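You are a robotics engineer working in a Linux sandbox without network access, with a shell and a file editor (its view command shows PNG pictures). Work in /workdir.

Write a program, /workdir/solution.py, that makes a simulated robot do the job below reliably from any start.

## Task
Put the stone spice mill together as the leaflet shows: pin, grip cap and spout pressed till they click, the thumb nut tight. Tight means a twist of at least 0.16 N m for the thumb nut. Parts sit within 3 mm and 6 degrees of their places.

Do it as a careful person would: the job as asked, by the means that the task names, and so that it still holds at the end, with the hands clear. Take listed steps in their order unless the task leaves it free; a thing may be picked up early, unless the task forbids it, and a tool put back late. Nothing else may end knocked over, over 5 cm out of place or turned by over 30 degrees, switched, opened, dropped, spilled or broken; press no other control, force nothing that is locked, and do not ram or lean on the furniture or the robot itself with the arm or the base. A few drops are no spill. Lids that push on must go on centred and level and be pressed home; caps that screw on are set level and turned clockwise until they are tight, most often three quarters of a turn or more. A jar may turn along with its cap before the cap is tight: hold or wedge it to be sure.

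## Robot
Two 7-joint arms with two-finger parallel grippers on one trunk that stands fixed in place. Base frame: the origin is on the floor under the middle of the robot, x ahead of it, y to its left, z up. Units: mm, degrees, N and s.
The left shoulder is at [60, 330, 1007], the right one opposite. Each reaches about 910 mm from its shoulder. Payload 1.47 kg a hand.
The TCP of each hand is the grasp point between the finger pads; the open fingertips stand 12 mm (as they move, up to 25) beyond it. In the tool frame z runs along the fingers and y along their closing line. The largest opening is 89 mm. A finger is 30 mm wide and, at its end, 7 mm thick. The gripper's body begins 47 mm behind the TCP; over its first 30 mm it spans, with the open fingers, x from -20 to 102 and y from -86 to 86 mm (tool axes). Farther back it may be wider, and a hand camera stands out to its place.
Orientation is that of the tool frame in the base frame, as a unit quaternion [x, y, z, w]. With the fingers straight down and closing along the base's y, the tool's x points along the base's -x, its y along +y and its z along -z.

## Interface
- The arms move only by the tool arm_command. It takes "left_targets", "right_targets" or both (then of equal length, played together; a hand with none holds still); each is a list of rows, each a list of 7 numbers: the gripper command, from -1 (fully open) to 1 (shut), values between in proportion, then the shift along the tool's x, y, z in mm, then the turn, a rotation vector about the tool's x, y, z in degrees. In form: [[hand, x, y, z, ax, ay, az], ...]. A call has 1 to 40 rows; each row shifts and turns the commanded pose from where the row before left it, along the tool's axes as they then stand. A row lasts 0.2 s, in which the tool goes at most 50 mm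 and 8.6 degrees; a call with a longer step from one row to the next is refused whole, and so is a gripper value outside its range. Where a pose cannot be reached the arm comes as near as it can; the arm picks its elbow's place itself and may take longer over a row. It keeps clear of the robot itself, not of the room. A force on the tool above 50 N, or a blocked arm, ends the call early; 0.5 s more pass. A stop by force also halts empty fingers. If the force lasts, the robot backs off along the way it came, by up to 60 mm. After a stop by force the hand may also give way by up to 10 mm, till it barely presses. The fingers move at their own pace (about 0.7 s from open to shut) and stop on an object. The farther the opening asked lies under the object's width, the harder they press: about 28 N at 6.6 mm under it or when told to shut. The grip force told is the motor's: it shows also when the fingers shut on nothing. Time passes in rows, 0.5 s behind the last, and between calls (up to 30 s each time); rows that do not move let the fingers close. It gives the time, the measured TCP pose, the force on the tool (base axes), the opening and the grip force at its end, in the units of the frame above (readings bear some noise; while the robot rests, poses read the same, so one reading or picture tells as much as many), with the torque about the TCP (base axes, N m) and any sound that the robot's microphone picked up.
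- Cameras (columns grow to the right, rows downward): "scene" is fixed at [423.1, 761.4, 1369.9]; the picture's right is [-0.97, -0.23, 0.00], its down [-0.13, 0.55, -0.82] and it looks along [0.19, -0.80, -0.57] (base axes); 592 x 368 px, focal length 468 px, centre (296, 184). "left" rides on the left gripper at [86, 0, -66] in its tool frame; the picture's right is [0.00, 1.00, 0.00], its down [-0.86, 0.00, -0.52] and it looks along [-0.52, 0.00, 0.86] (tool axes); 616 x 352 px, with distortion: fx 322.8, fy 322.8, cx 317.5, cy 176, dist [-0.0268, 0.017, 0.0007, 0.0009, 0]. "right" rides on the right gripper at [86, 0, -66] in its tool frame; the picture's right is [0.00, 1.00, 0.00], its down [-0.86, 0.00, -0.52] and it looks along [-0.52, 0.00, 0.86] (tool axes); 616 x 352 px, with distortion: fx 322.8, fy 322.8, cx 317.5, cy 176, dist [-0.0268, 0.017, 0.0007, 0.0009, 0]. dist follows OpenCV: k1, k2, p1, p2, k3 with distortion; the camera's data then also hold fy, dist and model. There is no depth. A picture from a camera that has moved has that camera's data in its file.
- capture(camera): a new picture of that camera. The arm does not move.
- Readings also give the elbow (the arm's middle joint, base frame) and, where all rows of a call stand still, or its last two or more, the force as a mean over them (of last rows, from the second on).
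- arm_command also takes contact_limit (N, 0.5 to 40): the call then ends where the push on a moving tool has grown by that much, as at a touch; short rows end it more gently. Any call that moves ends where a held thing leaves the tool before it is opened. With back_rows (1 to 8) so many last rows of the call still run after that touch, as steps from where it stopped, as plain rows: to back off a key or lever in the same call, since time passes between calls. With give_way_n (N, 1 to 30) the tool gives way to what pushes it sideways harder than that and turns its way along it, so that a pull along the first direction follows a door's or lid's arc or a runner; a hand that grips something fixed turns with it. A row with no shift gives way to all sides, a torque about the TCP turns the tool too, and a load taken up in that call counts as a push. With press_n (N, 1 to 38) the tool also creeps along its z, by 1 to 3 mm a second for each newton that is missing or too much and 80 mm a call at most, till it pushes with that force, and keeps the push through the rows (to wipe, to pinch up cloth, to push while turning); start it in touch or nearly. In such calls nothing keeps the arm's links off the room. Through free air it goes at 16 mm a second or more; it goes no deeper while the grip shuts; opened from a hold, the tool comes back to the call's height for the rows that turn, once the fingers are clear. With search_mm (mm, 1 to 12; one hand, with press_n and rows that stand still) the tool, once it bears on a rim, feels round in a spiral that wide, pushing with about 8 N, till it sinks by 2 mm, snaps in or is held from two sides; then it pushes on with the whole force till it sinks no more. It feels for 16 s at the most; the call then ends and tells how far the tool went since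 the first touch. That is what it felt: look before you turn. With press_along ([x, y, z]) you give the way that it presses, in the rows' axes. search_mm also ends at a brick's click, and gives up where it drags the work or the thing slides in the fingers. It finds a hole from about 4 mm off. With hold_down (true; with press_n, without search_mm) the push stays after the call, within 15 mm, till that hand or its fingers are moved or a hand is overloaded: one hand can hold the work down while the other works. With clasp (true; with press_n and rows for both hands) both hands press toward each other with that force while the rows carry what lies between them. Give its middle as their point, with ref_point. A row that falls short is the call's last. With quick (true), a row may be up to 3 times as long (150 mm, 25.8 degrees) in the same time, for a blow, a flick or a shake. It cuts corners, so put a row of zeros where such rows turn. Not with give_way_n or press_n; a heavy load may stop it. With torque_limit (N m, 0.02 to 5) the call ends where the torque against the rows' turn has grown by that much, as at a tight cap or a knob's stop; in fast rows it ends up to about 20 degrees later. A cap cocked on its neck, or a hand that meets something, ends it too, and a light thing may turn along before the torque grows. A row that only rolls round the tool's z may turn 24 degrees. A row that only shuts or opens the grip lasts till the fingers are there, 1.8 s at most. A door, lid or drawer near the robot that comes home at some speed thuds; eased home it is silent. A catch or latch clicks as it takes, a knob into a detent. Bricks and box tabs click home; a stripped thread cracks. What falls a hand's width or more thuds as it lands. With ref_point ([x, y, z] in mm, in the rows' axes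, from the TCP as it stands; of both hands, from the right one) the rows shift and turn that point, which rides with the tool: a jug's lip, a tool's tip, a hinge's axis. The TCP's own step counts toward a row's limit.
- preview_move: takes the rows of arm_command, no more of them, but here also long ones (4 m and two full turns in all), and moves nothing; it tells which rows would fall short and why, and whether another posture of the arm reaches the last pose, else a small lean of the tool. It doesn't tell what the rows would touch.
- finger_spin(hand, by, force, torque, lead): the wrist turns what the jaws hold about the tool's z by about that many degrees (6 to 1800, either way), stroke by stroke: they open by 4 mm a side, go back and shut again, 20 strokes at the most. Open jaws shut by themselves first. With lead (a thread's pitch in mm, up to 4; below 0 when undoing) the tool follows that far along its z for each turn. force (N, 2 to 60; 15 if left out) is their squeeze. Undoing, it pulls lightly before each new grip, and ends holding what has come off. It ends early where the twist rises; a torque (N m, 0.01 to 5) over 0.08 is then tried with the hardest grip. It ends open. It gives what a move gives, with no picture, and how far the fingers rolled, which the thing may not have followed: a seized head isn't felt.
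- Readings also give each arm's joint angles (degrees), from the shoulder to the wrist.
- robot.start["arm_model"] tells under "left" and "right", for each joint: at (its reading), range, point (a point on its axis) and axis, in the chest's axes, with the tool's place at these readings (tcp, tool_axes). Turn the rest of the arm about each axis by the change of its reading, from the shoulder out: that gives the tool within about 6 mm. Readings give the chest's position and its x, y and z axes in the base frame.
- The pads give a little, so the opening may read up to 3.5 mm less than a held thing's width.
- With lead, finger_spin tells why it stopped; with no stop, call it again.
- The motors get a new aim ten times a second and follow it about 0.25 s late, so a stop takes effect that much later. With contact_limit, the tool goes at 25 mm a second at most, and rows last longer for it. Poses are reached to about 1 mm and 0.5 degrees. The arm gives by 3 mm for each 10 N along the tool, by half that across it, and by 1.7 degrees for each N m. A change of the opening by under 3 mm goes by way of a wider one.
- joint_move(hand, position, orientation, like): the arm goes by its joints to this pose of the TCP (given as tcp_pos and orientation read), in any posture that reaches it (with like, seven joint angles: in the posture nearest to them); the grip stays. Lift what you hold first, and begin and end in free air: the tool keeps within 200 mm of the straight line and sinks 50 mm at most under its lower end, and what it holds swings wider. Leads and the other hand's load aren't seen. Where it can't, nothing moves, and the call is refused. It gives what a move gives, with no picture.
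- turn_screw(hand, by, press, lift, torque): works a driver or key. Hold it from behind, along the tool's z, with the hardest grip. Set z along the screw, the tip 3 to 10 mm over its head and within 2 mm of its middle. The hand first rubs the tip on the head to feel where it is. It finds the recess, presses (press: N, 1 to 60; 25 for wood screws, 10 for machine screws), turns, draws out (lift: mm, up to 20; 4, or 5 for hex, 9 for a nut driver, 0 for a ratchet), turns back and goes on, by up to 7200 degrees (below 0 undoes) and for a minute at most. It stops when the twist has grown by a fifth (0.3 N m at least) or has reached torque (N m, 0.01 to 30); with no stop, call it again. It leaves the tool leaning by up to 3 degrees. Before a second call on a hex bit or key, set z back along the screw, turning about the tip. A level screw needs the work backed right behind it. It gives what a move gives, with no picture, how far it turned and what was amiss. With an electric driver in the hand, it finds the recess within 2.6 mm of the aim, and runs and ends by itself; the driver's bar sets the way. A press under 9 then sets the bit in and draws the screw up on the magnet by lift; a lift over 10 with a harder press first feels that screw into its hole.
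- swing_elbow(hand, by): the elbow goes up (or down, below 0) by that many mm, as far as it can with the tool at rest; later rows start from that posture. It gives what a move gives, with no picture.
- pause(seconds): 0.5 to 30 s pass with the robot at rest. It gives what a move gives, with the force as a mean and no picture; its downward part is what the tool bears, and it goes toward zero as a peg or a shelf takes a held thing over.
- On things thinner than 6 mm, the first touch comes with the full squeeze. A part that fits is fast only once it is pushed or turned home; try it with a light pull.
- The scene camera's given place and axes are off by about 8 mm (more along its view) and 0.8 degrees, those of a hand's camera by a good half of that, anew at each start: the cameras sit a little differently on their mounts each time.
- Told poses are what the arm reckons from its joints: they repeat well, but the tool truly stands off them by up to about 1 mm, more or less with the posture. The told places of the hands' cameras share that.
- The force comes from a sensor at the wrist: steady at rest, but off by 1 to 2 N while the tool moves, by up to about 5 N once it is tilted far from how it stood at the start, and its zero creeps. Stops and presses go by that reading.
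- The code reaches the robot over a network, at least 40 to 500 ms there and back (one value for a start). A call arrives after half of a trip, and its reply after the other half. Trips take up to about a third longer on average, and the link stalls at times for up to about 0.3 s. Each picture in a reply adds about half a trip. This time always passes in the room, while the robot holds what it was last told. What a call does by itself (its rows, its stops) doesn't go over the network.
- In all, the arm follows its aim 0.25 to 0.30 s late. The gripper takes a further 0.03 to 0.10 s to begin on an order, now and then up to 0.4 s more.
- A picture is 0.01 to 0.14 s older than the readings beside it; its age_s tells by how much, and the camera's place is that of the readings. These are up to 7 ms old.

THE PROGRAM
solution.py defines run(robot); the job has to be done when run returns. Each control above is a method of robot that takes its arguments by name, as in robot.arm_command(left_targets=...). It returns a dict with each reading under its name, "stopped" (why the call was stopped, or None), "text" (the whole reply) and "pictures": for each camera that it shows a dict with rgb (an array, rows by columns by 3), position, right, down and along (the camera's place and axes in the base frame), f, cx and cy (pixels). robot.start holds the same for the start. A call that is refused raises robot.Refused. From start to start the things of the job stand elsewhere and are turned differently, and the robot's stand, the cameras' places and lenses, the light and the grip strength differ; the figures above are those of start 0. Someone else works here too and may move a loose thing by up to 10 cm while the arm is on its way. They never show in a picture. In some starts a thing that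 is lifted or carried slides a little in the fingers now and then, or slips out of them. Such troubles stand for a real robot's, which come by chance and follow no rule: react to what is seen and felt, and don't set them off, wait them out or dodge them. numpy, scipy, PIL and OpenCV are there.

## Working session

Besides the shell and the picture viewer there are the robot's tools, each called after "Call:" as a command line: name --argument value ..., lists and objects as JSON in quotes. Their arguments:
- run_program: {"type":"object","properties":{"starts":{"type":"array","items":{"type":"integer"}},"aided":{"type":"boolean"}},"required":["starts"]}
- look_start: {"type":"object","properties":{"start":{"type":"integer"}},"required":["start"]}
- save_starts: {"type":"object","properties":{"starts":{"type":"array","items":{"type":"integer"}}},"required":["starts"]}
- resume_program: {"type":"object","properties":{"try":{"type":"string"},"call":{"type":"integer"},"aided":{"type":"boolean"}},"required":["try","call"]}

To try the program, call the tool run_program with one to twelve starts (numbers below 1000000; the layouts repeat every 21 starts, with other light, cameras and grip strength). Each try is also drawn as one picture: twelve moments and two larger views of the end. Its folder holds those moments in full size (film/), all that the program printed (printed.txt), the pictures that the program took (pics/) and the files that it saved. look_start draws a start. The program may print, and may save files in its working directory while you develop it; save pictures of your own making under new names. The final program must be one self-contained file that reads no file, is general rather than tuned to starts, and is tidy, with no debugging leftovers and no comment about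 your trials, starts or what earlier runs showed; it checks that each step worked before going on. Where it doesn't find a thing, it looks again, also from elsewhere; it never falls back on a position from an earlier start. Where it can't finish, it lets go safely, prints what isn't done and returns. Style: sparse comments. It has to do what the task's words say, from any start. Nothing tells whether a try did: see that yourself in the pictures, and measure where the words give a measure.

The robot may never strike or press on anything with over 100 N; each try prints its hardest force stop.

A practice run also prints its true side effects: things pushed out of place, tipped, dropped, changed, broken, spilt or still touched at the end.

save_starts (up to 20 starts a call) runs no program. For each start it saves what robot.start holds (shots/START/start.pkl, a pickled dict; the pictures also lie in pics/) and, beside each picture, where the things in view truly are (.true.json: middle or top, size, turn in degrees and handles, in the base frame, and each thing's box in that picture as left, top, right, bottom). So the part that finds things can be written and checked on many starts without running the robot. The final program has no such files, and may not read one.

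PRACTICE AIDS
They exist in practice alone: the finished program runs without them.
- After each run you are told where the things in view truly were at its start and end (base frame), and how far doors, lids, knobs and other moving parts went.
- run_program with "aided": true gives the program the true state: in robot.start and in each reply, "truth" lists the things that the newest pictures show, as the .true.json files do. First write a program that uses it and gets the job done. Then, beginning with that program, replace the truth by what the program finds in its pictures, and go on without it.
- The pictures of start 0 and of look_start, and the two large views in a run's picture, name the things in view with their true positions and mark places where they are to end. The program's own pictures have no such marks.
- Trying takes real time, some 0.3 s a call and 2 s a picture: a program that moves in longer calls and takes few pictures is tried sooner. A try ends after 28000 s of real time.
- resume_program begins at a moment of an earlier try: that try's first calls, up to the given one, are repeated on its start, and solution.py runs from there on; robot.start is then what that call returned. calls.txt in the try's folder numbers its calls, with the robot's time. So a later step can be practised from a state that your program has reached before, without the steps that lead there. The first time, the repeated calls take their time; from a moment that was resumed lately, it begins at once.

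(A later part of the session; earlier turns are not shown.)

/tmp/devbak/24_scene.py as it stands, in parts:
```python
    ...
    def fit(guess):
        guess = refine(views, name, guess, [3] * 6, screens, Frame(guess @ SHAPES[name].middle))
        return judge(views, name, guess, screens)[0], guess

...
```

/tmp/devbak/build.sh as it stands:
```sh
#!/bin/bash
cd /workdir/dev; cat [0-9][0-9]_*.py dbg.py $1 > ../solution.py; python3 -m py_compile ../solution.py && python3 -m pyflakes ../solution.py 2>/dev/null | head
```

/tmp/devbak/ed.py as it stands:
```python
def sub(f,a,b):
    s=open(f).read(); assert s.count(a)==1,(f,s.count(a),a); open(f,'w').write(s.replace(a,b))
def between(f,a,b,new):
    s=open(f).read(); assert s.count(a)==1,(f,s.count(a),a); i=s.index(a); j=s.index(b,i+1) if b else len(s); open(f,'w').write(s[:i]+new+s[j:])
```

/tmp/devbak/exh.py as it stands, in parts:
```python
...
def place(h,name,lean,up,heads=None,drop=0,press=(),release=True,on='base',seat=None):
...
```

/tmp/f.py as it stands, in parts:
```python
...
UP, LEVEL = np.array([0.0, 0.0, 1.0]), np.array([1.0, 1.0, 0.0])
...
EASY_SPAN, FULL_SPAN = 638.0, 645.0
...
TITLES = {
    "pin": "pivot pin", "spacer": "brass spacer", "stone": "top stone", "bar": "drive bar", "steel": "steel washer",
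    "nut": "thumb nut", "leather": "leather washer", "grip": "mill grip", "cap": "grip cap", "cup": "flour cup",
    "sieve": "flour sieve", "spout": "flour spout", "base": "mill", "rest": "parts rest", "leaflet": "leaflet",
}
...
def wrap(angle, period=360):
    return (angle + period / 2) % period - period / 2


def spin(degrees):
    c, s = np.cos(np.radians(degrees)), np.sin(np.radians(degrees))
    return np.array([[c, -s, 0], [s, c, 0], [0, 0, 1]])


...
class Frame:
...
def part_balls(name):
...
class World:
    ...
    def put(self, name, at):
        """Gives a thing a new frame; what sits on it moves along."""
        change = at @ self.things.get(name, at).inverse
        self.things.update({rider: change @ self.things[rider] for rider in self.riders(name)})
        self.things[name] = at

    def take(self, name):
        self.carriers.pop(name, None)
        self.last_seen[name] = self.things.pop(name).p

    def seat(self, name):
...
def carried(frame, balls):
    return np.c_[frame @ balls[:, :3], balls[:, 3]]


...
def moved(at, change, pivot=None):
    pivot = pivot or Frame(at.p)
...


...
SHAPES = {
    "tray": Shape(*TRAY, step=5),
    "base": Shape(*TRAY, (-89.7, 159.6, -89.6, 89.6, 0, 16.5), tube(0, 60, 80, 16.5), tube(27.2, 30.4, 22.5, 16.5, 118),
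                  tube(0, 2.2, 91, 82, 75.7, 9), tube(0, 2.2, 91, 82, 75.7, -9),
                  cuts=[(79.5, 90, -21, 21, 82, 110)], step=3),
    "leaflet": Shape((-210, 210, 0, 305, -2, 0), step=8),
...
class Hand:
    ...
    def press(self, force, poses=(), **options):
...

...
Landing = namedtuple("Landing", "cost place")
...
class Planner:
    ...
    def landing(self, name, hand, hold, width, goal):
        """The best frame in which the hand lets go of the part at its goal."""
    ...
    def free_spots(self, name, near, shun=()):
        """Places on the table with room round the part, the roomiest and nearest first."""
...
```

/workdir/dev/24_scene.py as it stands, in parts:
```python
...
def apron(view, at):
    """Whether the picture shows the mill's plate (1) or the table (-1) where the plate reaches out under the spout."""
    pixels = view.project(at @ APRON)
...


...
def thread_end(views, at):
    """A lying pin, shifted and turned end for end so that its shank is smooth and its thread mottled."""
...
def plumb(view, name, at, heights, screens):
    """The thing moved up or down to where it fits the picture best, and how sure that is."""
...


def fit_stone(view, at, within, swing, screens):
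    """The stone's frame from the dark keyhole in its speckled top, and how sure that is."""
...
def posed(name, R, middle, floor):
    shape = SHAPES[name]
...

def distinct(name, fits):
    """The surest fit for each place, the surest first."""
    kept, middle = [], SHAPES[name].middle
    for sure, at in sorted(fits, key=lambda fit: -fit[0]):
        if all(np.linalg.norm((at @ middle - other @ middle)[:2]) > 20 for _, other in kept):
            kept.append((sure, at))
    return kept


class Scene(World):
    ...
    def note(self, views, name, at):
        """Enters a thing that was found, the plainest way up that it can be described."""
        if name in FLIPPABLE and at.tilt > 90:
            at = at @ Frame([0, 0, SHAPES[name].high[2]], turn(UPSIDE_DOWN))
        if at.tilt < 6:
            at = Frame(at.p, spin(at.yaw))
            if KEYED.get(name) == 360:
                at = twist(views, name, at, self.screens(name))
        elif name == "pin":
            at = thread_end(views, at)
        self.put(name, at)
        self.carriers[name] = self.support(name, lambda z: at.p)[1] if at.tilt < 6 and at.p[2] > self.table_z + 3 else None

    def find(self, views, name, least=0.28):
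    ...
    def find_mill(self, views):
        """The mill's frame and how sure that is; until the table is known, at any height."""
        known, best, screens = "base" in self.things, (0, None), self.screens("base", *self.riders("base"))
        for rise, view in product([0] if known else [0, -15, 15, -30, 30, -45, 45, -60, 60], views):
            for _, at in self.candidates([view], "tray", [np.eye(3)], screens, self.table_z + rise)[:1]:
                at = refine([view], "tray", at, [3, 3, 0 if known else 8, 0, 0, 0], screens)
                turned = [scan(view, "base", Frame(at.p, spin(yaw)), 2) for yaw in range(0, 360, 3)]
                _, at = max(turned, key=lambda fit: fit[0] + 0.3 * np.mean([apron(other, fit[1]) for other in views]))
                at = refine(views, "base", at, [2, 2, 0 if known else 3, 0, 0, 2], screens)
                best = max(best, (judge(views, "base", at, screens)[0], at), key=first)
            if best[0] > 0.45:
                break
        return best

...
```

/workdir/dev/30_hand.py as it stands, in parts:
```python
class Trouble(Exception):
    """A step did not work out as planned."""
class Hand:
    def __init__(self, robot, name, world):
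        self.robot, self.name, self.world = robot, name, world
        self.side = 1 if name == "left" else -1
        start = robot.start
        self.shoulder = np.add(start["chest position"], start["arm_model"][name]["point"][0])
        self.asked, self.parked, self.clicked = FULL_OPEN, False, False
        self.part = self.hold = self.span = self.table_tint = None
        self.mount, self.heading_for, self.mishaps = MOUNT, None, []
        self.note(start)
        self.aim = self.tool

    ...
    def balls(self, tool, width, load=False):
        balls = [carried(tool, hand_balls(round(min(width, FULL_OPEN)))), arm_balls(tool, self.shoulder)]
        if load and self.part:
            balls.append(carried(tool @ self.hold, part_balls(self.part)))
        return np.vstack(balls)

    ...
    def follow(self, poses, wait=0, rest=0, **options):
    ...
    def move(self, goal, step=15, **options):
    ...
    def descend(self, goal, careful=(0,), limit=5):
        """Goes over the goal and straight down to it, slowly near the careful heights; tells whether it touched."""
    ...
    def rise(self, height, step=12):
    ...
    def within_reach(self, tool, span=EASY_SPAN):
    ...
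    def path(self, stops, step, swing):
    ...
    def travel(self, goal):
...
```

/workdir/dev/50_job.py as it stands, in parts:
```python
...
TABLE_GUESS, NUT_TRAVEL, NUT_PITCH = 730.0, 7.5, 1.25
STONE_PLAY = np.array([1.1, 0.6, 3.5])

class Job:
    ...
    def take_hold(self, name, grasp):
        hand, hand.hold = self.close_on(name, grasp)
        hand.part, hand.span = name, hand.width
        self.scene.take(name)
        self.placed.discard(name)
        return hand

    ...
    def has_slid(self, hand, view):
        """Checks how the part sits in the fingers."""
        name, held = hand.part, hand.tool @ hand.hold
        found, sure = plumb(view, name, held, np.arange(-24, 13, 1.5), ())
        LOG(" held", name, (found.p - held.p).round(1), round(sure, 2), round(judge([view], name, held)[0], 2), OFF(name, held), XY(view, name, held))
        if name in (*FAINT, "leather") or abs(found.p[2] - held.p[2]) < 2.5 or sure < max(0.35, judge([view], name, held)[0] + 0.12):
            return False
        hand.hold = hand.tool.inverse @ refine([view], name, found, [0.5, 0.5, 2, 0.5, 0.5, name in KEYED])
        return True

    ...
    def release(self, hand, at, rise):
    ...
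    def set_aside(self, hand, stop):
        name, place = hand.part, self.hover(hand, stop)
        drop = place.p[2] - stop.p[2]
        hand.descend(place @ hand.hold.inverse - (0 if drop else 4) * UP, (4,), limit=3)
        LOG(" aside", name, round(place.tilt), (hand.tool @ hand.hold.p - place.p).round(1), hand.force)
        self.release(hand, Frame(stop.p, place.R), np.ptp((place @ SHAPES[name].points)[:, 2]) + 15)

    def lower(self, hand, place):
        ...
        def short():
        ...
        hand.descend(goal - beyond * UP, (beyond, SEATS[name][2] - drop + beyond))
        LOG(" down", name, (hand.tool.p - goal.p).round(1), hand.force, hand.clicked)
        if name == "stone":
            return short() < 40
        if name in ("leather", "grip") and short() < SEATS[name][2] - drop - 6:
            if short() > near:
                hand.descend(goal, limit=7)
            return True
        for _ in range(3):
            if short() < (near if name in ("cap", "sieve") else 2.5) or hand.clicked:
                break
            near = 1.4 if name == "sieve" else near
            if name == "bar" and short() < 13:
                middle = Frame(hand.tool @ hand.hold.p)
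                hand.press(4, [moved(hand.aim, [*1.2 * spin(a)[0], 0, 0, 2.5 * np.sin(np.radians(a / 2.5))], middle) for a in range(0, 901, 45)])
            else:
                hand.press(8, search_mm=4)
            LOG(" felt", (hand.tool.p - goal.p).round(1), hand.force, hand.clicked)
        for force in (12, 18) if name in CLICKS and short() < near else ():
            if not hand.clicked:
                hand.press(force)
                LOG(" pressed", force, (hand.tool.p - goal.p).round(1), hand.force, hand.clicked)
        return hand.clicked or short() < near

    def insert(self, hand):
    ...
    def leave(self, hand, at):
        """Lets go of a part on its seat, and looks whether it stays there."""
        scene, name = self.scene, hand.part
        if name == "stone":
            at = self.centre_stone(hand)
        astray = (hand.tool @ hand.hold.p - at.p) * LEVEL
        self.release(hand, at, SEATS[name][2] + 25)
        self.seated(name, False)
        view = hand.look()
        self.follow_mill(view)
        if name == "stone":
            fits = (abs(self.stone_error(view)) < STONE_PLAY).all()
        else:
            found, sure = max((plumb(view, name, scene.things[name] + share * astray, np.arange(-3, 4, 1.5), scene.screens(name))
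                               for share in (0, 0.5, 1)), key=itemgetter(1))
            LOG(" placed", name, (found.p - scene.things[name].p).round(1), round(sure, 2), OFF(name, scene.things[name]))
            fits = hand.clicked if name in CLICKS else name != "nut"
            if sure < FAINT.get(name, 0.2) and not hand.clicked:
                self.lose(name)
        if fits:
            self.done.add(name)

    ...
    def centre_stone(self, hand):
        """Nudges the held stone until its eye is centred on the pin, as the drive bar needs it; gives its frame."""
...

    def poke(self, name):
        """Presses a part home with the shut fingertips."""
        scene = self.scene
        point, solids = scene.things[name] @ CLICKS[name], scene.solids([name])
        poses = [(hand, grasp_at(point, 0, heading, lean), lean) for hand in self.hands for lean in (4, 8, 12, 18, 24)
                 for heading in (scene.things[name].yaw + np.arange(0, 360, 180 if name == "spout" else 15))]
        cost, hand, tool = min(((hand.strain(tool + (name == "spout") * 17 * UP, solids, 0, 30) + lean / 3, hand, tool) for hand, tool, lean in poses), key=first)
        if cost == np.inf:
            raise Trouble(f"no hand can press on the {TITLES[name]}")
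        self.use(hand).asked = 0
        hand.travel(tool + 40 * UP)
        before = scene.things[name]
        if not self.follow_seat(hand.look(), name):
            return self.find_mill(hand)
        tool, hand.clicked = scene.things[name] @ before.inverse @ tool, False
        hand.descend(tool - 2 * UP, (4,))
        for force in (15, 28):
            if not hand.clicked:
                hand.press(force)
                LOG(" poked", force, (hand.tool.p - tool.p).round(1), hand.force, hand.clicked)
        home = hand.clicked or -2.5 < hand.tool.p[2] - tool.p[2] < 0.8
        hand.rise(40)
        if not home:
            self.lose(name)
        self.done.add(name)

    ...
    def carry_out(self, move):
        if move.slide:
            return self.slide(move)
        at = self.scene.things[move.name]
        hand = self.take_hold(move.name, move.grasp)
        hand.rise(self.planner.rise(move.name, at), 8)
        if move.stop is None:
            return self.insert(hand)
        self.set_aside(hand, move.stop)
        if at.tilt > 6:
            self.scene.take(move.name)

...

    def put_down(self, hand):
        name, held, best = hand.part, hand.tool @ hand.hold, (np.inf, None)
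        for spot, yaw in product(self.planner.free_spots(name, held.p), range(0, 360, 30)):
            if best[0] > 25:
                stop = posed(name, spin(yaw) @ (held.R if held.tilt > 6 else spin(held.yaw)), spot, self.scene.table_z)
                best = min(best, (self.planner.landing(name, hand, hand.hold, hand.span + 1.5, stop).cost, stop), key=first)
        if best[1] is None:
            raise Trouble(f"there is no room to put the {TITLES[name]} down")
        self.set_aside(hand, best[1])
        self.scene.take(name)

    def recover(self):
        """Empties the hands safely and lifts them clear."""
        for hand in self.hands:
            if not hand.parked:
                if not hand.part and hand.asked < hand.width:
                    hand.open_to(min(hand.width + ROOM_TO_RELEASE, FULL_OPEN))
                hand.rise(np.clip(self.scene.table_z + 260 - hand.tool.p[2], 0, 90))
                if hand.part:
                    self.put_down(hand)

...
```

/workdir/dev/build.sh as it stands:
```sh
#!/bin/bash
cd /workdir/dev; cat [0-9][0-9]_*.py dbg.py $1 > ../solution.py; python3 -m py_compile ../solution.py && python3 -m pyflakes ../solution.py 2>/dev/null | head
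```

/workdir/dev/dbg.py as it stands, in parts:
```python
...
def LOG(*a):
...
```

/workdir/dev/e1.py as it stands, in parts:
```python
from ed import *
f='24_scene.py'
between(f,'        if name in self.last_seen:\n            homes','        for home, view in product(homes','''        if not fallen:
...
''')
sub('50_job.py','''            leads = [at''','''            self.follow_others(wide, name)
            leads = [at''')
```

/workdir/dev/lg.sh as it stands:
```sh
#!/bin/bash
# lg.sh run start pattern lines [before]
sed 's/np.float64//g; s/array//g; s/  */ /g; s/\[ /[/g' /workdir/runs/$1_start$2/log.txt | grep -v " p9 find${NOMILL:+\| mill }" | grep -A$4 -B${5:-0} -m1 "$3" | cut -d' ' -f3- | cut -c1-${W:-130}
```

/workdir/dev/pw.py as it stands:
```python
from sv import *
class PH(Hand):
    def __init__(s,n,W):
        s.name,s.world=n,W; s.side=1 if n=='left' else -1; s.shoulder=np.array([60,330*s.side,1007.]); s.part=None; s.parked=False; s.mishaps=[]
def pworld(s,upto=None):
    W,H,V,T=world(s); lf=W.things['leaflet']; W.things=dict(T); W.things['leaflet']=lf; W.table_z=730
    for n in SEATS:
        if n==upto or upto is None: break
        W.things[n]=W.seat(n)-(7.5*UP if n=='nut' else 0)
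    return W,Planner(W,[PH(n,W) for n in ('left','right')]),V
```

```bash
cd /workdir/dev; export OMP_NUM_THREADS=1; cat > /tmp/e.py <<'E'
import sys; sys.path.insert(0,'/workdir/dev')
from ed import *
sub('50_job.py','''        name, held = hand.part, hand.tool @ hand.hold
        found, sure = plumb(''','''        name, held = hand.part, hand.tool @ hand.hold
        if name == "stone" and fit_stone(view, held, 6, 8, ())[1] < 0.25:
            raise Trouble("the top stone hangs askew in the fingers")
        found, sure = plumb(''')
sub('50_job.py','''        hand.rise(self.planner.rise(move.name, at), 8)
''','''        unladen = hand.force[2]
        hand.rise(self.planner.rise(move.name, at), 8)
        if move.name == "stone" and unladen - hand.force[2] < STONE_WEIGHT / 2:
            hand.part = None
            raise Trouble("the top stone did not come up with the hand")
''')
sub('50_job.py','STONE_PLAY = np.array([1.1, 0.6, 3.5])','STONE_PLAY, STONE_WEIGHT = np.array([1.1, 0.6, 3.5]), 7.0')
between('50_job.py','    def put_down(self, hand):','    def recover(self):','''    def put_down(self, hand):
        """Sets the held part on a free spot by touch, as it may hang lower in the fingers than is known."""
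        name, held, best = hand.part, hand.tool @ hand.hold, Landing(np.inf, None)
        for spot, yaw in product(self.planner.free_spots(name, held.p), range(0, 360, 30)):
            if best.cost > 25:
                stop = posed(name, spin(yaw) @ (held.R if held.tilt > 6 else spin(held.yaw)), spot, self.scene.table_z)
                best = min(best, self.planner.landing(name, hand, hand.hold, hand.span + 1.5, stop), key=first)
        if best.place is None:
            raise Trouble(f"there is no room to put the {TITLES[name]} down")
        goal, hand.sag = best.place @ hand.hold.inverse, height_of(name, held)
        hand.travel(hand.within_reach(goal + (hand.sag + 15) * UP, FULL_SPAN))
        hand.descend(goal - 2 * UP, (2,), limit=3 + 0.7 * STONE_WEIGHT * (name == "stone"))
        LOG(" put down", name, (hand.tool.p - goal.p).round(1), hand.force)
        self.release(hand, best.place, hand.sag + 15)
        self.scene.take(name)

''')
sub('50_job.py','self.release(hand, Frame(stop.p, place.R), np.ptp((place @ SHAPES[name].points)[:, 2]) + 15)','self.release(hand, Frame(stop.p, place.R), height_of(name, place) + 15)')
sub('24_scene.py','def distinct(name, fits):','''def height_of(name, at):
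    return np.ptp((at @ SHAPES[name].points)[:, 2])


def distinct(name, fits):''')
sub('50_job.py','hand.part, hand.span = name, hand.width','hand.part, hand.span, hand.sag = name, hand.width, 0')
sub('30_hand.py','self.part = self.hold = self.span = self.table_tint = None','self.part = self.hold = self.span = self.sag = self.table_tint = None')
sub('30_hand.py','balls.append(carried(tool @ self.hold, part_balls(self.part)))','balls += [carried(tool @ self.hold - sag * UP, part_balls(self.part)) for sag in {0, self.sag}]')
sub('50_job.py','''            at = self.centre_stone(hand)
''','''            at = self.centre_stone(hand)
        elif name == "cap" and hand.clicked:
            at = self.turn_stone_back(hand) @ at
''')
sub('50_job.py','''    def poke(self, name):''','''    def turn_stone_back(self, hand):
        """Turns the stone by its capped peg to where the leaflet shows it; gives the change."""
        stone = self.scene.things["stone"]
        error = wrap(self.scene.seat("stone").yaw - stone.yaw)
        if abs(error) < 2.5:
            return Frame()
        change = moved(stone, [0, 0, 0, 0, 0, error]) @ stone.inverse
        hand.follow([moved(hand.aim, [0, 0, 0, 0, 0, share * error], Frame(stone.p)) for share in np.arange(1, 9) / 8], contact_limit=10)
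        LOG(" turned back", round(error, 1), hand.force, hand.stopped)
        self.scene.put("stone", change @ stone)
        return change

    def poke(self, name):''')
sub('24_scene.py','''                _, at = max(turned, key=lambda fit: fit[0] + 0.3 * np.mean([apron(other, fit[1]) for other in views]))
''','''                _, at = max(turned, key=lambda fit: fit[0] + 0.3 * np.mean([apron(other, fit[1]) for other in views])
                            + 0.08 * (known and abs(wrap(fit[1].yaw - self.things["base"].yaw)) < 8))
''')
E
python3 /tmp/e.py; ./build.sh; grep -n "sag\|\.part = " pw.py drop.py t*.py | head; W=150 ./lg.sh 021 77 "plan stone" 14;  W=150 ./lg.sh 021 61 "plan stone" 26
```

```text
p15 plan stone 30.9 stone (('left', 3, 48, 195), 16) (([731., 266., 730.]), 0) False
p16 pick stone [-0.2 2. 0. ] -1.9 0.75 true[-0.2 -1.5 0.1] yaw1.1
p16 TROUBLE stone the way to the top stone is blocked 
p17 mill found 0.7 [-0. -0.3 1.6] true[0.3 0. 0.1] yaw0.4
p17 plan stone 44.5 stone (('left', 0, 21, 240), 59) (([749., 292., 730.]), 0) True
p18 pick stone [-0.1 -0.5 0. ] 1.6 0.69 true[-0.1 -1. 0.1] yaw-0.5
p18 shut 8.1 [-0.4 0.4 0.3] [1.6 -0.3 -0.4]
p18 slid stone [1.6 2.3 -0.1] [-0.08 0.11 0.08] 8.1 None
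p19 slid to [-2.2 -1. 0. ] -2 0.67 true[0.1 -1.8 0.1] yaw0.2
p19 plan stone 6.0 stone (('left', 0, 7, 180), 24) None False
p20 pick stone [0.1 0.2 0. ] 0.0 0.71 true[0. -2. 0.1] yaw0.2
p20 shut 8.1 [1. -0.7 -0.7] [1. -2.8 -0.2]
p21 held stone [-0. -0. -6.1] 0.13 0.15 true[-0.5 -1.8 -0.8] yaw-0.9 tilt1 xy[-2.3 -0.3] 0.61
p21 mill [-1.2 0.5 -1.3] 0.2 0.71 true[1.5 -0.5 1.3] yaw0.2
p21 down stone [0.6 -0.8 1.8] [0.3 -0.4 -4.3] False
p15 plan stone 1.8 stone (('left', 0, 14, 0), -68) None False
p16 pick stone [-3.7 8.4 0. ] -11.8 0.09 true[-41.9 20.2 1. ] yaw9.1
p16 TROUBLE stone the top stone is not where it should be 
p17 mill found 0.68 [-0.2 0.5 -0.3] true[-0.1 -1.8 1. ] yaw-0.1
p18 glimpse stone [([710., 267., 777.])]
p20 checked stone 0.64 [710. 266.7 729. ] 0 true d[1. 0.3 0.7] tilt0 wide 18
p20 plan stone 3.3 stone (('left', 5, 21, 0), -73) None False
p21 pick stone [0.2 0.1 0. ] 0.0 0.65 true[-0.2 -0.4 1. ] yaw-0.5
p21 shut 7.9 [0.7 -0.1 0.4] [1. 0.3 0.4]
p21 TROUBLE stone the top stone slipped out of the fingers 
p22 mill found 0.68 [-0.1 0.2 0. ] true[0. -2. 1.] yaw-0.1
p23 lost sight of grip
p23 find grip 0.21 [632.5 155.9 729. ] true d[-10.5 1.1 -16.5] tilt90
p23 glimpse stone [([636., 244., 777.])]
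p25 checked stone 0.62 [636.1 244.1 729. ] 0 true d[0.9 -0.1 0.7] tilt0 wide 23
p25 plan stone 6.4 stone (('left', 8, 7, 15), -63) None False
p26 pick stone [-0.5 -0. 0. ] -0.2 0.69 true[0.4 -0.3 1. ] yaw0.8
p26 lost sight of grip
p26 find grip 0.14 [611.8 175.6 729. ] true d[10.3 -18.6 -16.5] tilt90
p26 shut 7.6 [0.3 -0. -0.3] [1. 0.2 0.5]
p27 held stone [-0.1 -0. -7.5] 0.22 0.26 true[-1.5 -1.5 -7.9] yaw0.1 tilt3 xy[-2.8 -0.8] 0.62
p27 mill [0.3 -0.2 0.6] 0.4 0.68 true[-0.3 -1.8 0.4] yaw-0.4
p27 down stone [0.1 -0.2 4.1] [-0.6 -0.2 -6.9] False
p28 mill [-0.3 -0.4 -0.9] -0.0 0.74 true[0. -1.3 1.3] yaw-0.4
p28 stone [0.16 -0.74] -0.3 0.75 true[0.5 -1.2 1.4] yaw-0.1 tilt1
p29 mill [0.1 0. 0.3] 0.0 0.76 true[-0.1 -1.4 1. ] yaw-0.4
p29 stone [-0.82 0.17] -0.3 0.75 true[-0.5 -2.2 1.3] yaw-0.1 tilt1
```

```bash
cd /workdir/dev; cat > /tmp/x.py <<'E'

import os as _os
_lower,_leave,_once=Job.lower,Job.leave,set()
def _lower2(job,hand,place):
    if 'start57' not in _os.getcwd() and abs(job.scene.things['base'].yaw+141)>3 and hand.part not in _once and hand.part not in ('steel','pin'):
        _once.add(hand.part); raise Trouble('forced put down')
    return _lower(job,hand,place)
def _leave2(job,hand,at):
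    if hand.part=='grip':
        st=job.scene.things['stone']
        hand.follow([moved(hand.aim,[0,0,0,0,0,-a],Frame(st.p)) for a in np.arange(1,7.5)],rest=2); LOG('forced turn',hand.force)
        ch=moved(st,[0,0,0,0,0,-3])@st.inverse; job.scene.put('stone',ch@st); at=ch@at
    return _leave(job,hand,at)
Job.lower,Job.leave=_lower2,_leave2
E
./build.sh /tmp/x.py
```

```text
(no output)
```

Call:
run_program --starts '[57,65,68,69]' --aided true

```text
start 57: the program ran to its end; ended at 648 s after 241 calls; force stops 0; side effects: none; picture: runs/022_start57/film.png
truly, at the start (base frame, mm): spice mill base middle [666.0, 66.0, 782.0], turned -141.0 degrees; top millstone middle [848.0, 237.0, 778.0], turned 142.0 degrees; brass spacer middle [591.0, 172.0, 738.0], turned -50.0 degrees; drive bar middle [668.0, 271.0, 740.0], turned -146.0 degrees; steel washer middle [472.0, -169.0, 745.0], turned -136.0 degrees; leather washer middle [427.0, -123.0, 745.0], turned -136.0 degrees; mill grip middle [628.0, 214.0, 757.0], turned 21.0 degrees; flour cup middle [489.0, -30.0, 748.0], turned 69.0 degrees; flour sieve middle [359.0, -31.0, 740.0], turned -143.0 degrees; pivot pin middle [521.0, -219.0, 773.0], turned 134.0 degrees; thumb nut middle [406.0, 12.0, 739.0], turned -55.0 degrees; grip cap middle [670.0, 350.0, 739.0], turned -25.0 degrees; flour spout middle [515.0, 141.0, 739.0], turned 159.0 degrees; parts rest middle [469.0, -166.0, 743.0], turned 134.0 degrees; spice mill leaflet middle [788.0, -118.0, 863.0], turned -135.0 degrees
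truly, at the end (base frame, mm): spice mill base middle [666.0, 66.0, 782.0], turned -141.0 degrees; top millstone middle [694.0, 89.0, 882.0], turned -141.0 degrees; drive bar middle [693.0, 89.0, 860.0], turned -141.0 degrees; steel washer middle [693.0, 89.0, 872.0], turned -108.0 degrees; leather washer middle [666.0, 123.0, 862.0], turned -50.0 degrees; mill grip middle [667.0, 123.0, 892.0], turned 9.0 degrees; flour cup middle [602.0, 13.0, 766.0], turned 138.0 degrees; flour sieve middle [602.0, 13.0, 787.0], turned -74.0 degrees; thumb nut middle [693.0, 88.0, 884.0], turned -176.0 degrees; grip cap middle [667.0, 123.0, 931.0], turned -42.0 degrees; flour spout middle [623.0, 31.0, 821.0], turned -141.0 degrees; parts rest middle [469.0, -166.0, 743.0], turned 134.0 degrees
The mill is assembled.

start 65: the program ran to its end; ended at 1355 s after 505 calls; force stops 0; side effects: none; picture: runs/022_start65/film.png
truly, at the start (base frame, mm): spice mill base middle [696.0, 65.0, 782.0], turned -92.0 degrees; top millstone middle [761.0, 287.0, 778.0], turned -73.0 degrees; brass spacer middle [600.0, 222.0, 738.0], turned 70.0 degrees; drive bar middle [603.0, 296.0, 740.0], turned 2.0 degrees; steel washer middle [721.0, -222.0, 745.0], turned -90.0 degrees; leather washer middle [656.0, -222.0, 745.0], turned -90.0 degrees; mill grip middle [625.0, 358.0, 757.0], turned 128.0 degrees; flour cup middle [569.0, -117.0, 748.0], turned 43.0 degrees; flour sieve middle [683.0, -116.0, 740.0], turned -96.0 degrees; pivot pin middle [791.0, -223.0, 773.0], turned 180.0 degrees; thumb nut middle [768.0, -114.0, 739.0], turned 97.0 degrees; grip cap middle [546.0, 157.0, 739.0], turned -33.0 degrees; flour spout middle [546.0, -10.0,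 739.0], turned -20.0 degrees; kulfi stick middle [556.0, 464.0, 798.0], turned -90.0 degrees; kulfi stick middle [556.0, 500.0, 798.0], turned -90.0 degrees; kulfi stick middle [556.0, 536.0, 798.0], turned -90.0 degrees
truly, at the end (base frame, mm): spice mill base middle [696.0, 65.0, 782.0], turned -92.0 degrees; top millstone middle [697.0, 101.0, 882.0], turned -93.0 degrees; drive bar middle [697.0, 100.0, 860.0], turned 88.0 degrees; leather washer middle [653.0, 103.0, 862.0], turned -139.0 degrees; mill grip middle [654.0, 104.0, 892.0], turned 158.0 degrees; flour cup middle [693.0, -18.0, 766.0], turned 115.0 degrees; flour sieve middle [694.0, -18.0, 787.0], turned -2.0 degrees; thumb nut middle [697.0, 100.0, 884.0], turned -40.0 degrees; grip cap middle [654.0, 103.0, 931.0], turned -14.0 degrees; flour spout middle [695.0, 10.0, 821.0], turned -92.0 degrees; kulfi stick middle [556.0, 464.0, 798.0], turned -90.0 degrees; kulfi stick middle [556.0, 500.0, 798.0], turned -90.0 degrees; kulfi stick middle [556.0, 536.0, 798.0], turned -90.0 degrees; kulfi stick middle [556.0, 572.0, 798.0], turned -90.0 degrees; kulfi stick middle [556.0, 608.0, 798.0], turned -90.0 degrees; stick holder middle [554.0, 575.0, 744.0], turned -90.0 degrees
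brass spacer: forced put down
brass spacer: the brass spacer slipped out of the fingers
brass spacer: the brass spacer is not where it should be
top stone: forced put down
drive bar: forced put down
thumb nut: forced put down
thumb nut: the thumb nut slipped out of the fingers
leather washer: forced put down
mill grip: forced put down
mill grip: the mill grip slipped out of the fingers
grip cap: forced put down
flour cup: forced put down
flour cup: the flour cup slipped out of the fingers
flour sieve: forced put down
flour spout: the flour spout slipped out of the fingers
flour spout: the flour spout slipped out of the fingers
flour spout: forced put down
flour spout: the flour spout slipped out of the fingers
The mill is assembled.

start 68: the program ran to its end; ended at 1270 s after 448 calls; force stops 0; side effects: none; picture: runs/022_start68/film.png
truly, at the start (base frame, mm): spice mill base middle [714.0, 62.0, 782.0], turned -89.0 degrees; top millstone middle [757.0, 280.0, 778.0], turned -77.0 degrees; brass spacer middle [551.0, 249.0, 738.0], turned -170.0 degrees; drive bar middle [553.0, 137.0, 740.0], turned -45.0 degrees; steel washer middle [743.0, -217.0, 745.0], turned -89.0 degrees; leather washer middle [678.0, -219.0, 745.0], turned -89.0 degrees; mill grip middle [606.0, 291.0, 757.0], turned 33.0 degrees; flour cup middle [786.0, -128.0, 748.0], turned -123.0 degrees; flour sieve middle [680.0, -121.0, 740.0], turned 53.0 degrees; pivot pin middle [813.0, -215.0, 773.0], turned -179.0 degrees; thumb nut middle [544.0, 1.0, 739.0], turned -26.0 degrees; grip cap middle [537.0, 304.0, 739.0], turned -24.0 degrees; flour spout middle [547.0, -75.0, 739.0], turned -12.0 degrees; parts rest middle [738.0, -217.0, 743.0], turned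 -179.0 degrees
truly, at the end (base frame, mm): spice mill base middle [715.0, 62.0, 782.0], turned -89.0 degrees; top millstone middle [714.0, 99.0, 882.0], turned -93.0 degrees; drive bar middle [714.0, 98.0, 860.0], turned -94.0 degrees; steel washer middle [714.0, 98.0, 872.0], turned 61.0 degrees; leather washer middle [671.0, 102.0, 862.0], turned -121.0 degrees; mill grip middle [670.0, 101.0, 892.0], turned 16.0 degrees; flour sieve middle [716.0, -21.0, 787.0], turned 38.0 degrees; thumb nut middle [714.0, 97.0, 884.0], turned -86.0 degrees; grip cap middle [670.0, 101.0, 931.0], turned -80.0 degrees; flour spout middle [716.0, 7.0, 821.0], turned -89.0 degrees; green mould lid middle [665.0, 475.0, 739.0], turned 180.0 degrees
brass spacer: forced put down
top stone: forced put down
drive bar: forced put down
thumb nut: forced put down
leather washer: forced put down
leather washer: no hand can get at the leather washer
mill grip: forced put down
mill grip: the mill grip is not where it should be
grip cap: forced put down
flour cup: forced put down
flour sieve: forced put down
flour spout: forced put down
The mill is assembled.

start 69: the program ran to its end; ended at 1189 s after 423 calls; force stops 0; side effects: none; picture: runs/022_start69/film.png
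truly, at the start (base frame, mm): spice mill base middle [705.0, 15.0, 782.0], turned -91.0 degrees; top millstone middle [678.0, 308.0, 778.0], turned 99.0 degrees; brass spacer middle [774.0, 176.0, 738.0], turned -178.0 degrees; drive bar middle [674.0, 188.0, 740.0], turned -107.0 degrees; steel washer middle [704.0, -276.0, 745.0], turned -86.0 degrees; leather washer middle [639.0, -281.0, 745.0], turned -86.0 degrees; mill grip middle [525.0, 35.0, 757.0], turned -108.0 degrees; flour cup middle [748.0, -188.0, 748.0], turned 110.0 degrees; flour sieve middle [633.0, -171.0, 740.0], turned 167.0 degrees; pivot pin middle [774.0, -271.0, 773.0], turned -176.0 degrees; thumb nut middle [559.0, -35.0, 739.0], turned -153.0 degrees; grip cap middle [576.0, 141.0, 739.0], turned -157.0 degrees; flour spout middle [551.0, -204.0, 739.0], turned -89.0 degrees; parts rest middle [699.0, -276.0, 743.0], turned -176.0 degrees
truly, at the end (base frame, mm): spice mill base middle [705.0, 15.0, 782.0], turned -91.0 degrees; flour cup middle [703.0, -69.0, 766.0], turned -171.0 degrees; flour sieve middle [703.0, -69.0, 787.0], turned 140.0 degrees; flour spout middle [704.0, -40.0, 821.0], turned -91.0 degrees; kulfi stick middle [556.0, 414.0, 798.0], turned -90.0 degrees; kulfi stick middle [556.0, 450.0, 798.0], turned -90.0 degrees; green mould lid middle [665.0, 425.0, 739.0], turned 180.0 degrees
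brass spacer: forced put down
top stone: forced put down
drive bar: forced put down
thumb nut: forced put down
leather washer: forced put down
mill grip: forced put down
grip cap: forced put down
flour cup: forced put down
flour sieve: forced put down
flour spout: forced put down
The mill is assembled.
```

```bash
cd /workdir/dev; grep -H -A2 -B4 "turned back" ../runs/022_start*/log.txt | grep "on bar\|turned" | sed 's/  */ /g' | cut -c9-150; grep -H "put down " ../runs/022_start*/log.txt | grep -v TROUBLE | sed 's/  */ /g; s/log.txt.*put down//' | cut -c13-80 | paste - - ; NOMILL=1 W=150 ./lg.sh 022 68 "put down leather" 36; grep "on bar" ../runs/022_start68/log.txt | tail -3
```

```text
022_start65/log.txt-961s #360 p97 on bar 0.6 0.52 true[-0.2 2.3 0.5] yaw1.2
022_start65/log.txt:968s #363 p97 turned back 2.6 [-1.8 -0.3 1.7] stopped in row 3 (left hand): the force on the tool changed by as much as wa
022_start68/log.txt-964s #341 p91 on bar -1.7 0.45 true[0.1 0.8 0.7] yaw-0.8
022_start68/log.txt:972s #344 p91 turned back 5.6 [0.1 0.9 1.4] stopped in row 8 (left hand): the force on the tool changed by as much as was 
022_start69/log.txt-881s #316 p81 on bar 0.6 0.46 true[-0.8 -0.4 -0.2] yaw1.3
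022_start69/log.txt:890s #319 p81 turned back 2.6 [0.8 0.3 0.8] stopped in row 7 (left hand): the force on the tool changed by as much as was 
start65/ stone [ 1.1 -0.6 6.5] [ 0.6 1. -4.7]	start65/ bar [-0.1 0.2 -0.2] [-0.2 -0.2 0.3]
start65/ nut [0.6 0.7 0.1] [0. 0.2 1.2]	start65/ leather [ 0.1 0. -2. ] [ 0.2 0.8 -0.4]
start65/ grip [-0.1 -0. -0.1] [-0.5 -0.5 1.3]	start65/ cap [ 0.1 -0.2 -0.4] [-0.6 -1. 1.3]
start65/ sieve [ 0.2 -0.3 -0.2] [-0.3 0.4 1.8]	start68/ spacer [-0.1 -0.1 -0.2] [0.3 0.3 0.3]
start68/ stone [ 0.3 -1.2 0.1] [-2.7 0.2 0.1]	start68/ bar [ 0.8 -0. 0.3] [ 0.3 -0.1 0.5]
start68/ nut [0.9 0. 0. ] [ 0.1 -0.3 0.1]	start68/ leather [-0.6 0.7 -2.2] [-0.8 0.2 -0.4]
start68/ grip [ 0.7 -0.6 0.4] [0. 0.2 0.2]	start68/ cap [ 0.6 -0.4 -0.1] [-0.1 0.2 0.2]
start68/ cup [ 0.5 -0.3 0.4] [-1.1 -0.3 1.7]	start68/ sieve [0.2 0.6 0.1] [-1. -0.3 1.8]
start68/ spout [ 0.3 0.2 -0.2] [0.1 0.2 0. ]	start69/ spacer [ 0.7 -0.5 -0.2] [0.1 0.2 0.4]
start69/ stone [-0.9 0.3 0.5] [-0.7 -0.5 -4.2]	start69/ bar [0.6 0.5 0.1] [-0.1 -0.2 0.1]
start69/ nut [1.1 0.4 0.1] [-0.3 0. 0.2]	start69/ leather [-0.2 0.2 -2.2] [-0.2 -0.5 -0.2]
start69/ grip [ 0.1 0.1 -0.1] [ 0.2 -0.2 0.3]	start69/ cap [0.1 0.1 0.1] [ 0.1 -0.1 0.2]
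start69/ cup [-0.1 0.6 0.3] [-0.4 -0.3 2.1]	start69/ sieve [ 0.2 0.6 -0.1] [-0.4 0.1 0.4]
start69/ spout [-0.3 0.9 -0.1] [-0.4 0.2 0.1]	
p59 put down leather [-0.6 0.7 -2.2] [-0.8 0.2 -0.4]
p61 glimpse leather [([558., 215., 734.])]
p63 checked leather 0.75 [557.2 214.7 728.6] 2 true d[-0.3 -1.7 1.1] tilt0 wide 61
p63 plan leather inf None None None False
p63 TROUBLE leather no hand can get at the leather washer 
p65 glimpse leather [([557., 214., 734.])]
p67 checked leather 0.61 [556.9 213.5 731.9] 0 true d[0.1 -0.5 -2.3] tilt0 wide 65
p67 plan leather 18.3 leather (('left', 1, 28, 0), -2) None False
p68 pick leather [1.5 -0.1 0. ] 0.0 0.65 true[-1.5 -0.4 -1.9]
p68 shut 26.0 [0.9 0.7 -0.7] [0.3 0.8 2.4]
p69 held leather [-0. 0. -0.5] 0.49 0.47 true[-1.5 -0.7 -1.6] xy[0.2 -0.1] 0.46
p69 on bar -0.3 0.48 true[-0.3 -0.7 -0.4] yaw0.6
p69 down leather [0.2 0. 58.6] [0. 0.3 0.1] False
p70 placed leather [0. -0. -3.4] 0.57 true[-0.2 -1.3 -0.7]
p70 plan grip 0.0 grip (('left', 0, 14, 0), 4) None False
p71 pick grip [0.3 0.8 0. ] 0.0 0.65 true[-0.7 -0.5 -1.9]
p71 shut 21.2 [0.6 -0.1 -0.5] [0.2 0.4 -0.7]
p72 held grip [0. -0. -1.1] 0.55 0.33 true[-1.2 0.1 -1.8] xy[0.7 -0.4] 0.55
p72 on bar -0.6 0.45 true[-1.2 -0.9 -0.1] yaw-0.5
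p72 TROUBLE grip forced put down 
p72 put down grip [0.7 -0.6 0.4] [0. 0.2 0.2]
p74 glimpse grip [([560., 32., 759.])]
p76 checked grip 0.66 [560.4 31.8 728.2] 1 true d[-0.2 -0.5 1.3] tilt0 wide 74
p76 plan grip 0.1 grip (('left', 0, 14, 0), 1) None False
p77 pick grip [-0.6 0.9 0. ] 0.0 0.56 true[0.2 -1.6 1.8]
p77 shut 21.6 [0.2 0.2 -0.5] [0.1 0.3 -0.1]
p78 held grip [0. 0.1 1.1] 0.43 0.4 true[0.8 -0.7 1.9] xy[-0.1 0.2] 0.41
p78 on bar -0.7 0.44 true[-1.1 -0.9 -0.4] yaw-0.4
p78 down grip [0.6 0.2 61.3] [0.3 0.4 -0.2] False
p78 felt [4.3 2.9 -3.3] [-11.3 -2.7 9.2] False
p78 forced turn [-8.7 -7.4 8.4]
p79 placed grip [2.3 0.4 1.3] 0.2 true[0.9 1.7 -0.3]
p81 glimpse grip [([670., 102., 894.])]
p83 checked grip 0.61 [670.5 102.1 867. ] 0 true d[-0.5 -1.2 -2.5] tilt0 wide 81
p83 plan cap 1.8 cap (('left', 0, 21, 0), 3) None False
p84 pick cap [-0.7 0.2 0. ] 0.0 0.69 true[-0.9 0.4 -1.9]
p84 shut 21.6 [0.1 0.2 0.6] [-0.1 -0.6 0.1]
856s #300 p78  on bar -0.7 0.44 true[-1.1 -0.9 -0.4] yaw-0.4
921s #322 p85  on bar -2.2 0.48 true[ 0.1  1.  -0.1] yaw-2.4
964s #341 p91  on bar -1.7 0.45 true[0.1 0.8 0.7] yaw-0.8
```

```bash
cd /workdir/dev; grep -B3 "slipped" ../runs/022_start65/trace.txt | sed 's/  */ /g; s/q\[[^]]*\]//' | cut -c1-230 | grep -v "^--"
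```

```text
## TROUBLE spacer forced put down 
#42 123.1 l n7 {} p[697.7 100.7 988.9] hd-22 ln21 miss0.4 F[-1. -0.3 -0.1] T[ 0.03 -0.12 0.04] w18.7 g27.9  []
#43 127.7 l n20 {} p[549.4 229.6 791.5] hd-12 ln21 miss0.9 F[-1.1 -0.6 0.3] T[ 0.08 -0.13 0.05] w0.0 g23.3  ['heard: thud', 'stopped in row 20 (left hand): the held thing left the tool; the commanded pose is now the measured one']
## TROUBLE spacer the brass spacer slipped out of the fingers 
#175 467.4 l n3 {} p[589.9 260. 760.4] hd-15 ln14 miss0.5 F[-0.8 -0.2 0.5] T[ 0.03 -0.06 0.02] w28.1 g27.9  []
## shut 28.1 [ 0. 0.6 -0.5] [-0.8 -0.2 0.5]
#176 469.0 l n5 {} p[590.1 260. 782.3] hd-15 ln14 miss0.6 F[-0.8 0.2 0.3] T[-0.03 -0.08 0.01] w0.0 g17.6  []
## TROUBLE nut the thumb nut slipped out of the fingers 
## shut 20.3 [0.3 0.3 0.1] [-0.6 -0.4 1.1]
#311 853.4 l n5 {} p[649.9 259.5 799.7] hd-0 ln14 miss0.7 F[-0.6 -0.4 0.8] T[ 0.06 -0.02 0.03] w20.3 g27.7  []
#312 855.8 l n20 {} p[652.7 227.8 922.6] hd-1 ln14 miss151.1 F[-0.7 0.1 4.2] T[-0.02 0.02 0.01] w0.0 g22.2  ['stopped in row 9 (left hand): the held thing left the tool; the commanded pose is now the measured one']
## TROUBLE grip the mill grip slipped out of the fingers 
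## TROUBLE cup forced put down 
#374 994.1 r n10 {} p[693. -17.1 904.1] hd73 ln21 miss1.1 F[-0.1 0.1 -1. ] T[ 0.02 -0.01 -0.01] w50.4 g27.9  []
#375 998.6 r n16 {} p[ 571.5 -130.5 820. ] hd23 ln21 miss0.9 F[ 0.2 0.7 -0.2] T[-0.08 0.04 -0.03] w0.0 g22.6  ['stopped in row 16 (right hand): the held thing left the tool; the commanded pose is now the measured one']
## TROUBLE cup the flour cup slipped out of the fingers 
## shut 38.0 [ 0.3 0. -0.6] [-0.8 -0.5 0.6]
#431 1143.6 l n5 {} p[559.1 -16.3 780.6] hd-20 ln14 miss0.9 F[-1. -0.2 -0.1] T[ 0.05 -0.1 0.05] w38.0 g27.7  []
#432 1146.5 l n21 {} p[616.7 -8.8 904.4] hd-49 ln14 miss123.7 F[-0.8 0.2 -0.7] T[ 0. -0.12 0.07] w0.0 g22.7  ['heard: thud', 'stopped in row 11 (left hand): the held thing left the tool; the commanded pose is now the measured one'
## TROUBLE spout the flour spout slipped out of the fingers 
## shut 38.0 [ 0.8 0.2 -0.2] [ 0.3 0.9 -0.7]
#464 1241.2 r n5 {} p[ 598.2 -163.7 779.8] hd81 ln7 miss0.8 F[ 0.1 0.9 -1.2] T[-0.11 0.03 0. ] w38.0 g28.0  []
#465 1244.0 r n16 {} p[642.1 -87.7 880.3] hd89 ln8 miss95.5 F[-0.9 2.5 -1.7] T[-0.24 -0.05 -0.01] w0.0 g22.0  ['stopped in row 11 (right hand): the held thing left the tool; the commanded pose is now the measured one']
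## TROUBLE spout the flour spout slipped out of the fingers 
## TROUBLE spout forced put down 
#483 1293.9 l n10 {} p[696.5 2.2 977.5] hd-92 ln21 miss1.6 F[ 0.4 0.7 -1.3] T[-0.15 0.09 0. ] w38.0 g28.1  []
#484 1298.4 l n27 {} p[669.3 272.2 914.6] hd-92 ln21 miss116.0 F[ 1. 1. -3.1] T[-0.24 0.19 -0.03] w0.0 g17.6  ['heard: thud', 'stopped in row 20 (left hand): the held thing left the tool; the commanded pose is now the measured one
## TROUBLE spout the flour spout slipped out of the fingers 
```

```bash
cd /workdir/dev; export OMP_NUM_THREADS=1; cat > /tmp/e.py <<'E'
import sys; sys.path.insert(0,'/workdir/dev')
from ed import *
sub('50_job.py','''        for _ in range(3):
            if short() < (near''','''        for spiral in (2 if name in ("leather", "grip") else 4, 4, 4):
            if short() < (near''')
sub('50_job.py','hand.press(8, search_mm=4)','hand.press(8, search_mm=spiral)')
between('50_job.py','    def turn_stone_back(self, hand):','    def poke(','''    def turn_stone_back(self, hand):
        """Turns the stone by its capped peg to where the leaflet shows it, with some more for the arm's give."""
        stone = self.scene.things["stone"]
        error = wrap(self.scene.seat("stone").yaw - stone.yaw)
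        if abs(error) > 3.5:
            angles = np.sign(error) * np.arange(1, abs(error) + 3)
            hand.follow([moved(hand.aim, [0, 0, 0, 0, 0, angle], Frame(stone.p)) for angle in angles], contact_limit=16)
            LOG(" turned back", round(error, 1), hand.force, hand.stopped)
            self.scene.put("stone", stone @ Frame(R=spin(error)))

''')
sub('50_job.py','''            at = self.turn_stone_back(hand) @ at
''','''            self.turn_stone_back(hand)
            at = scene.seat(name)
''')
sub('24_scene.py','''            at = thread_end(views, at)
        self.put(name, at)
''','''            at = thread_end(views, at)
        aloft = (at @ SHAPES[name].points)[:, 2].min() - self.table_z
        self.put(name, at - aloft * (aloft < 3) * UP)
''')
E
python3 /tmp/e.py; sed -n '/def note(self, views/,/def find(/p' 24_scene.py; python3 - <<'E'
import sys; sys.path.insert(0,'/workdir/dev')
from lib import *
print({n:round(float(s.low[2]),1) for n,s in SHAPES.items()})
E
./build.sh
```

```text
    def note(self, views, name, at):
        """Enters a thing that was found, the plainest way up that it can be described."""
        if name in FLIPPABLE and at.tilt > 90:
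            at = at @ Frame([0, 0, SHAPES[name].high[2]], turn(UPSIDE_DOWN))
        if at.tilt < 6:
            at = Frame(at.p, spin(at.yaw))
            if KEYED.get(name) == 360:
                at = twist(views, name, at, self.screens(name))
        elif name == "pin":
            at = thread_end(views, at)
        aloft = (at @ SHAPES[name].points)[:, 2].min() - self.table_z
        self.put(name, at - aloft * (aloft < 3) * UP)
        self.carriers[name] = self.support(name, lambda z: at.p)[1] if at.tilt < 6 and at.p[2] > self.table_z + 3 else None

    def find(self, views, name, least=0.28):
{'tray': 80.0, 'base': 0.0, 'leaflet': -2.0, 'rest': 0.0, 'pin': 0.0, 'spacer': 0.0, 'stone': 0.0, 'bar': 0.0, 'steel': 0.0, 'nut': 0.0, 'leather': 0.0, 'grip': 0.0, 'cap': 0.0, 'cup': 0.0, 'sieve': 0.0, 'spout': 0.0}
```

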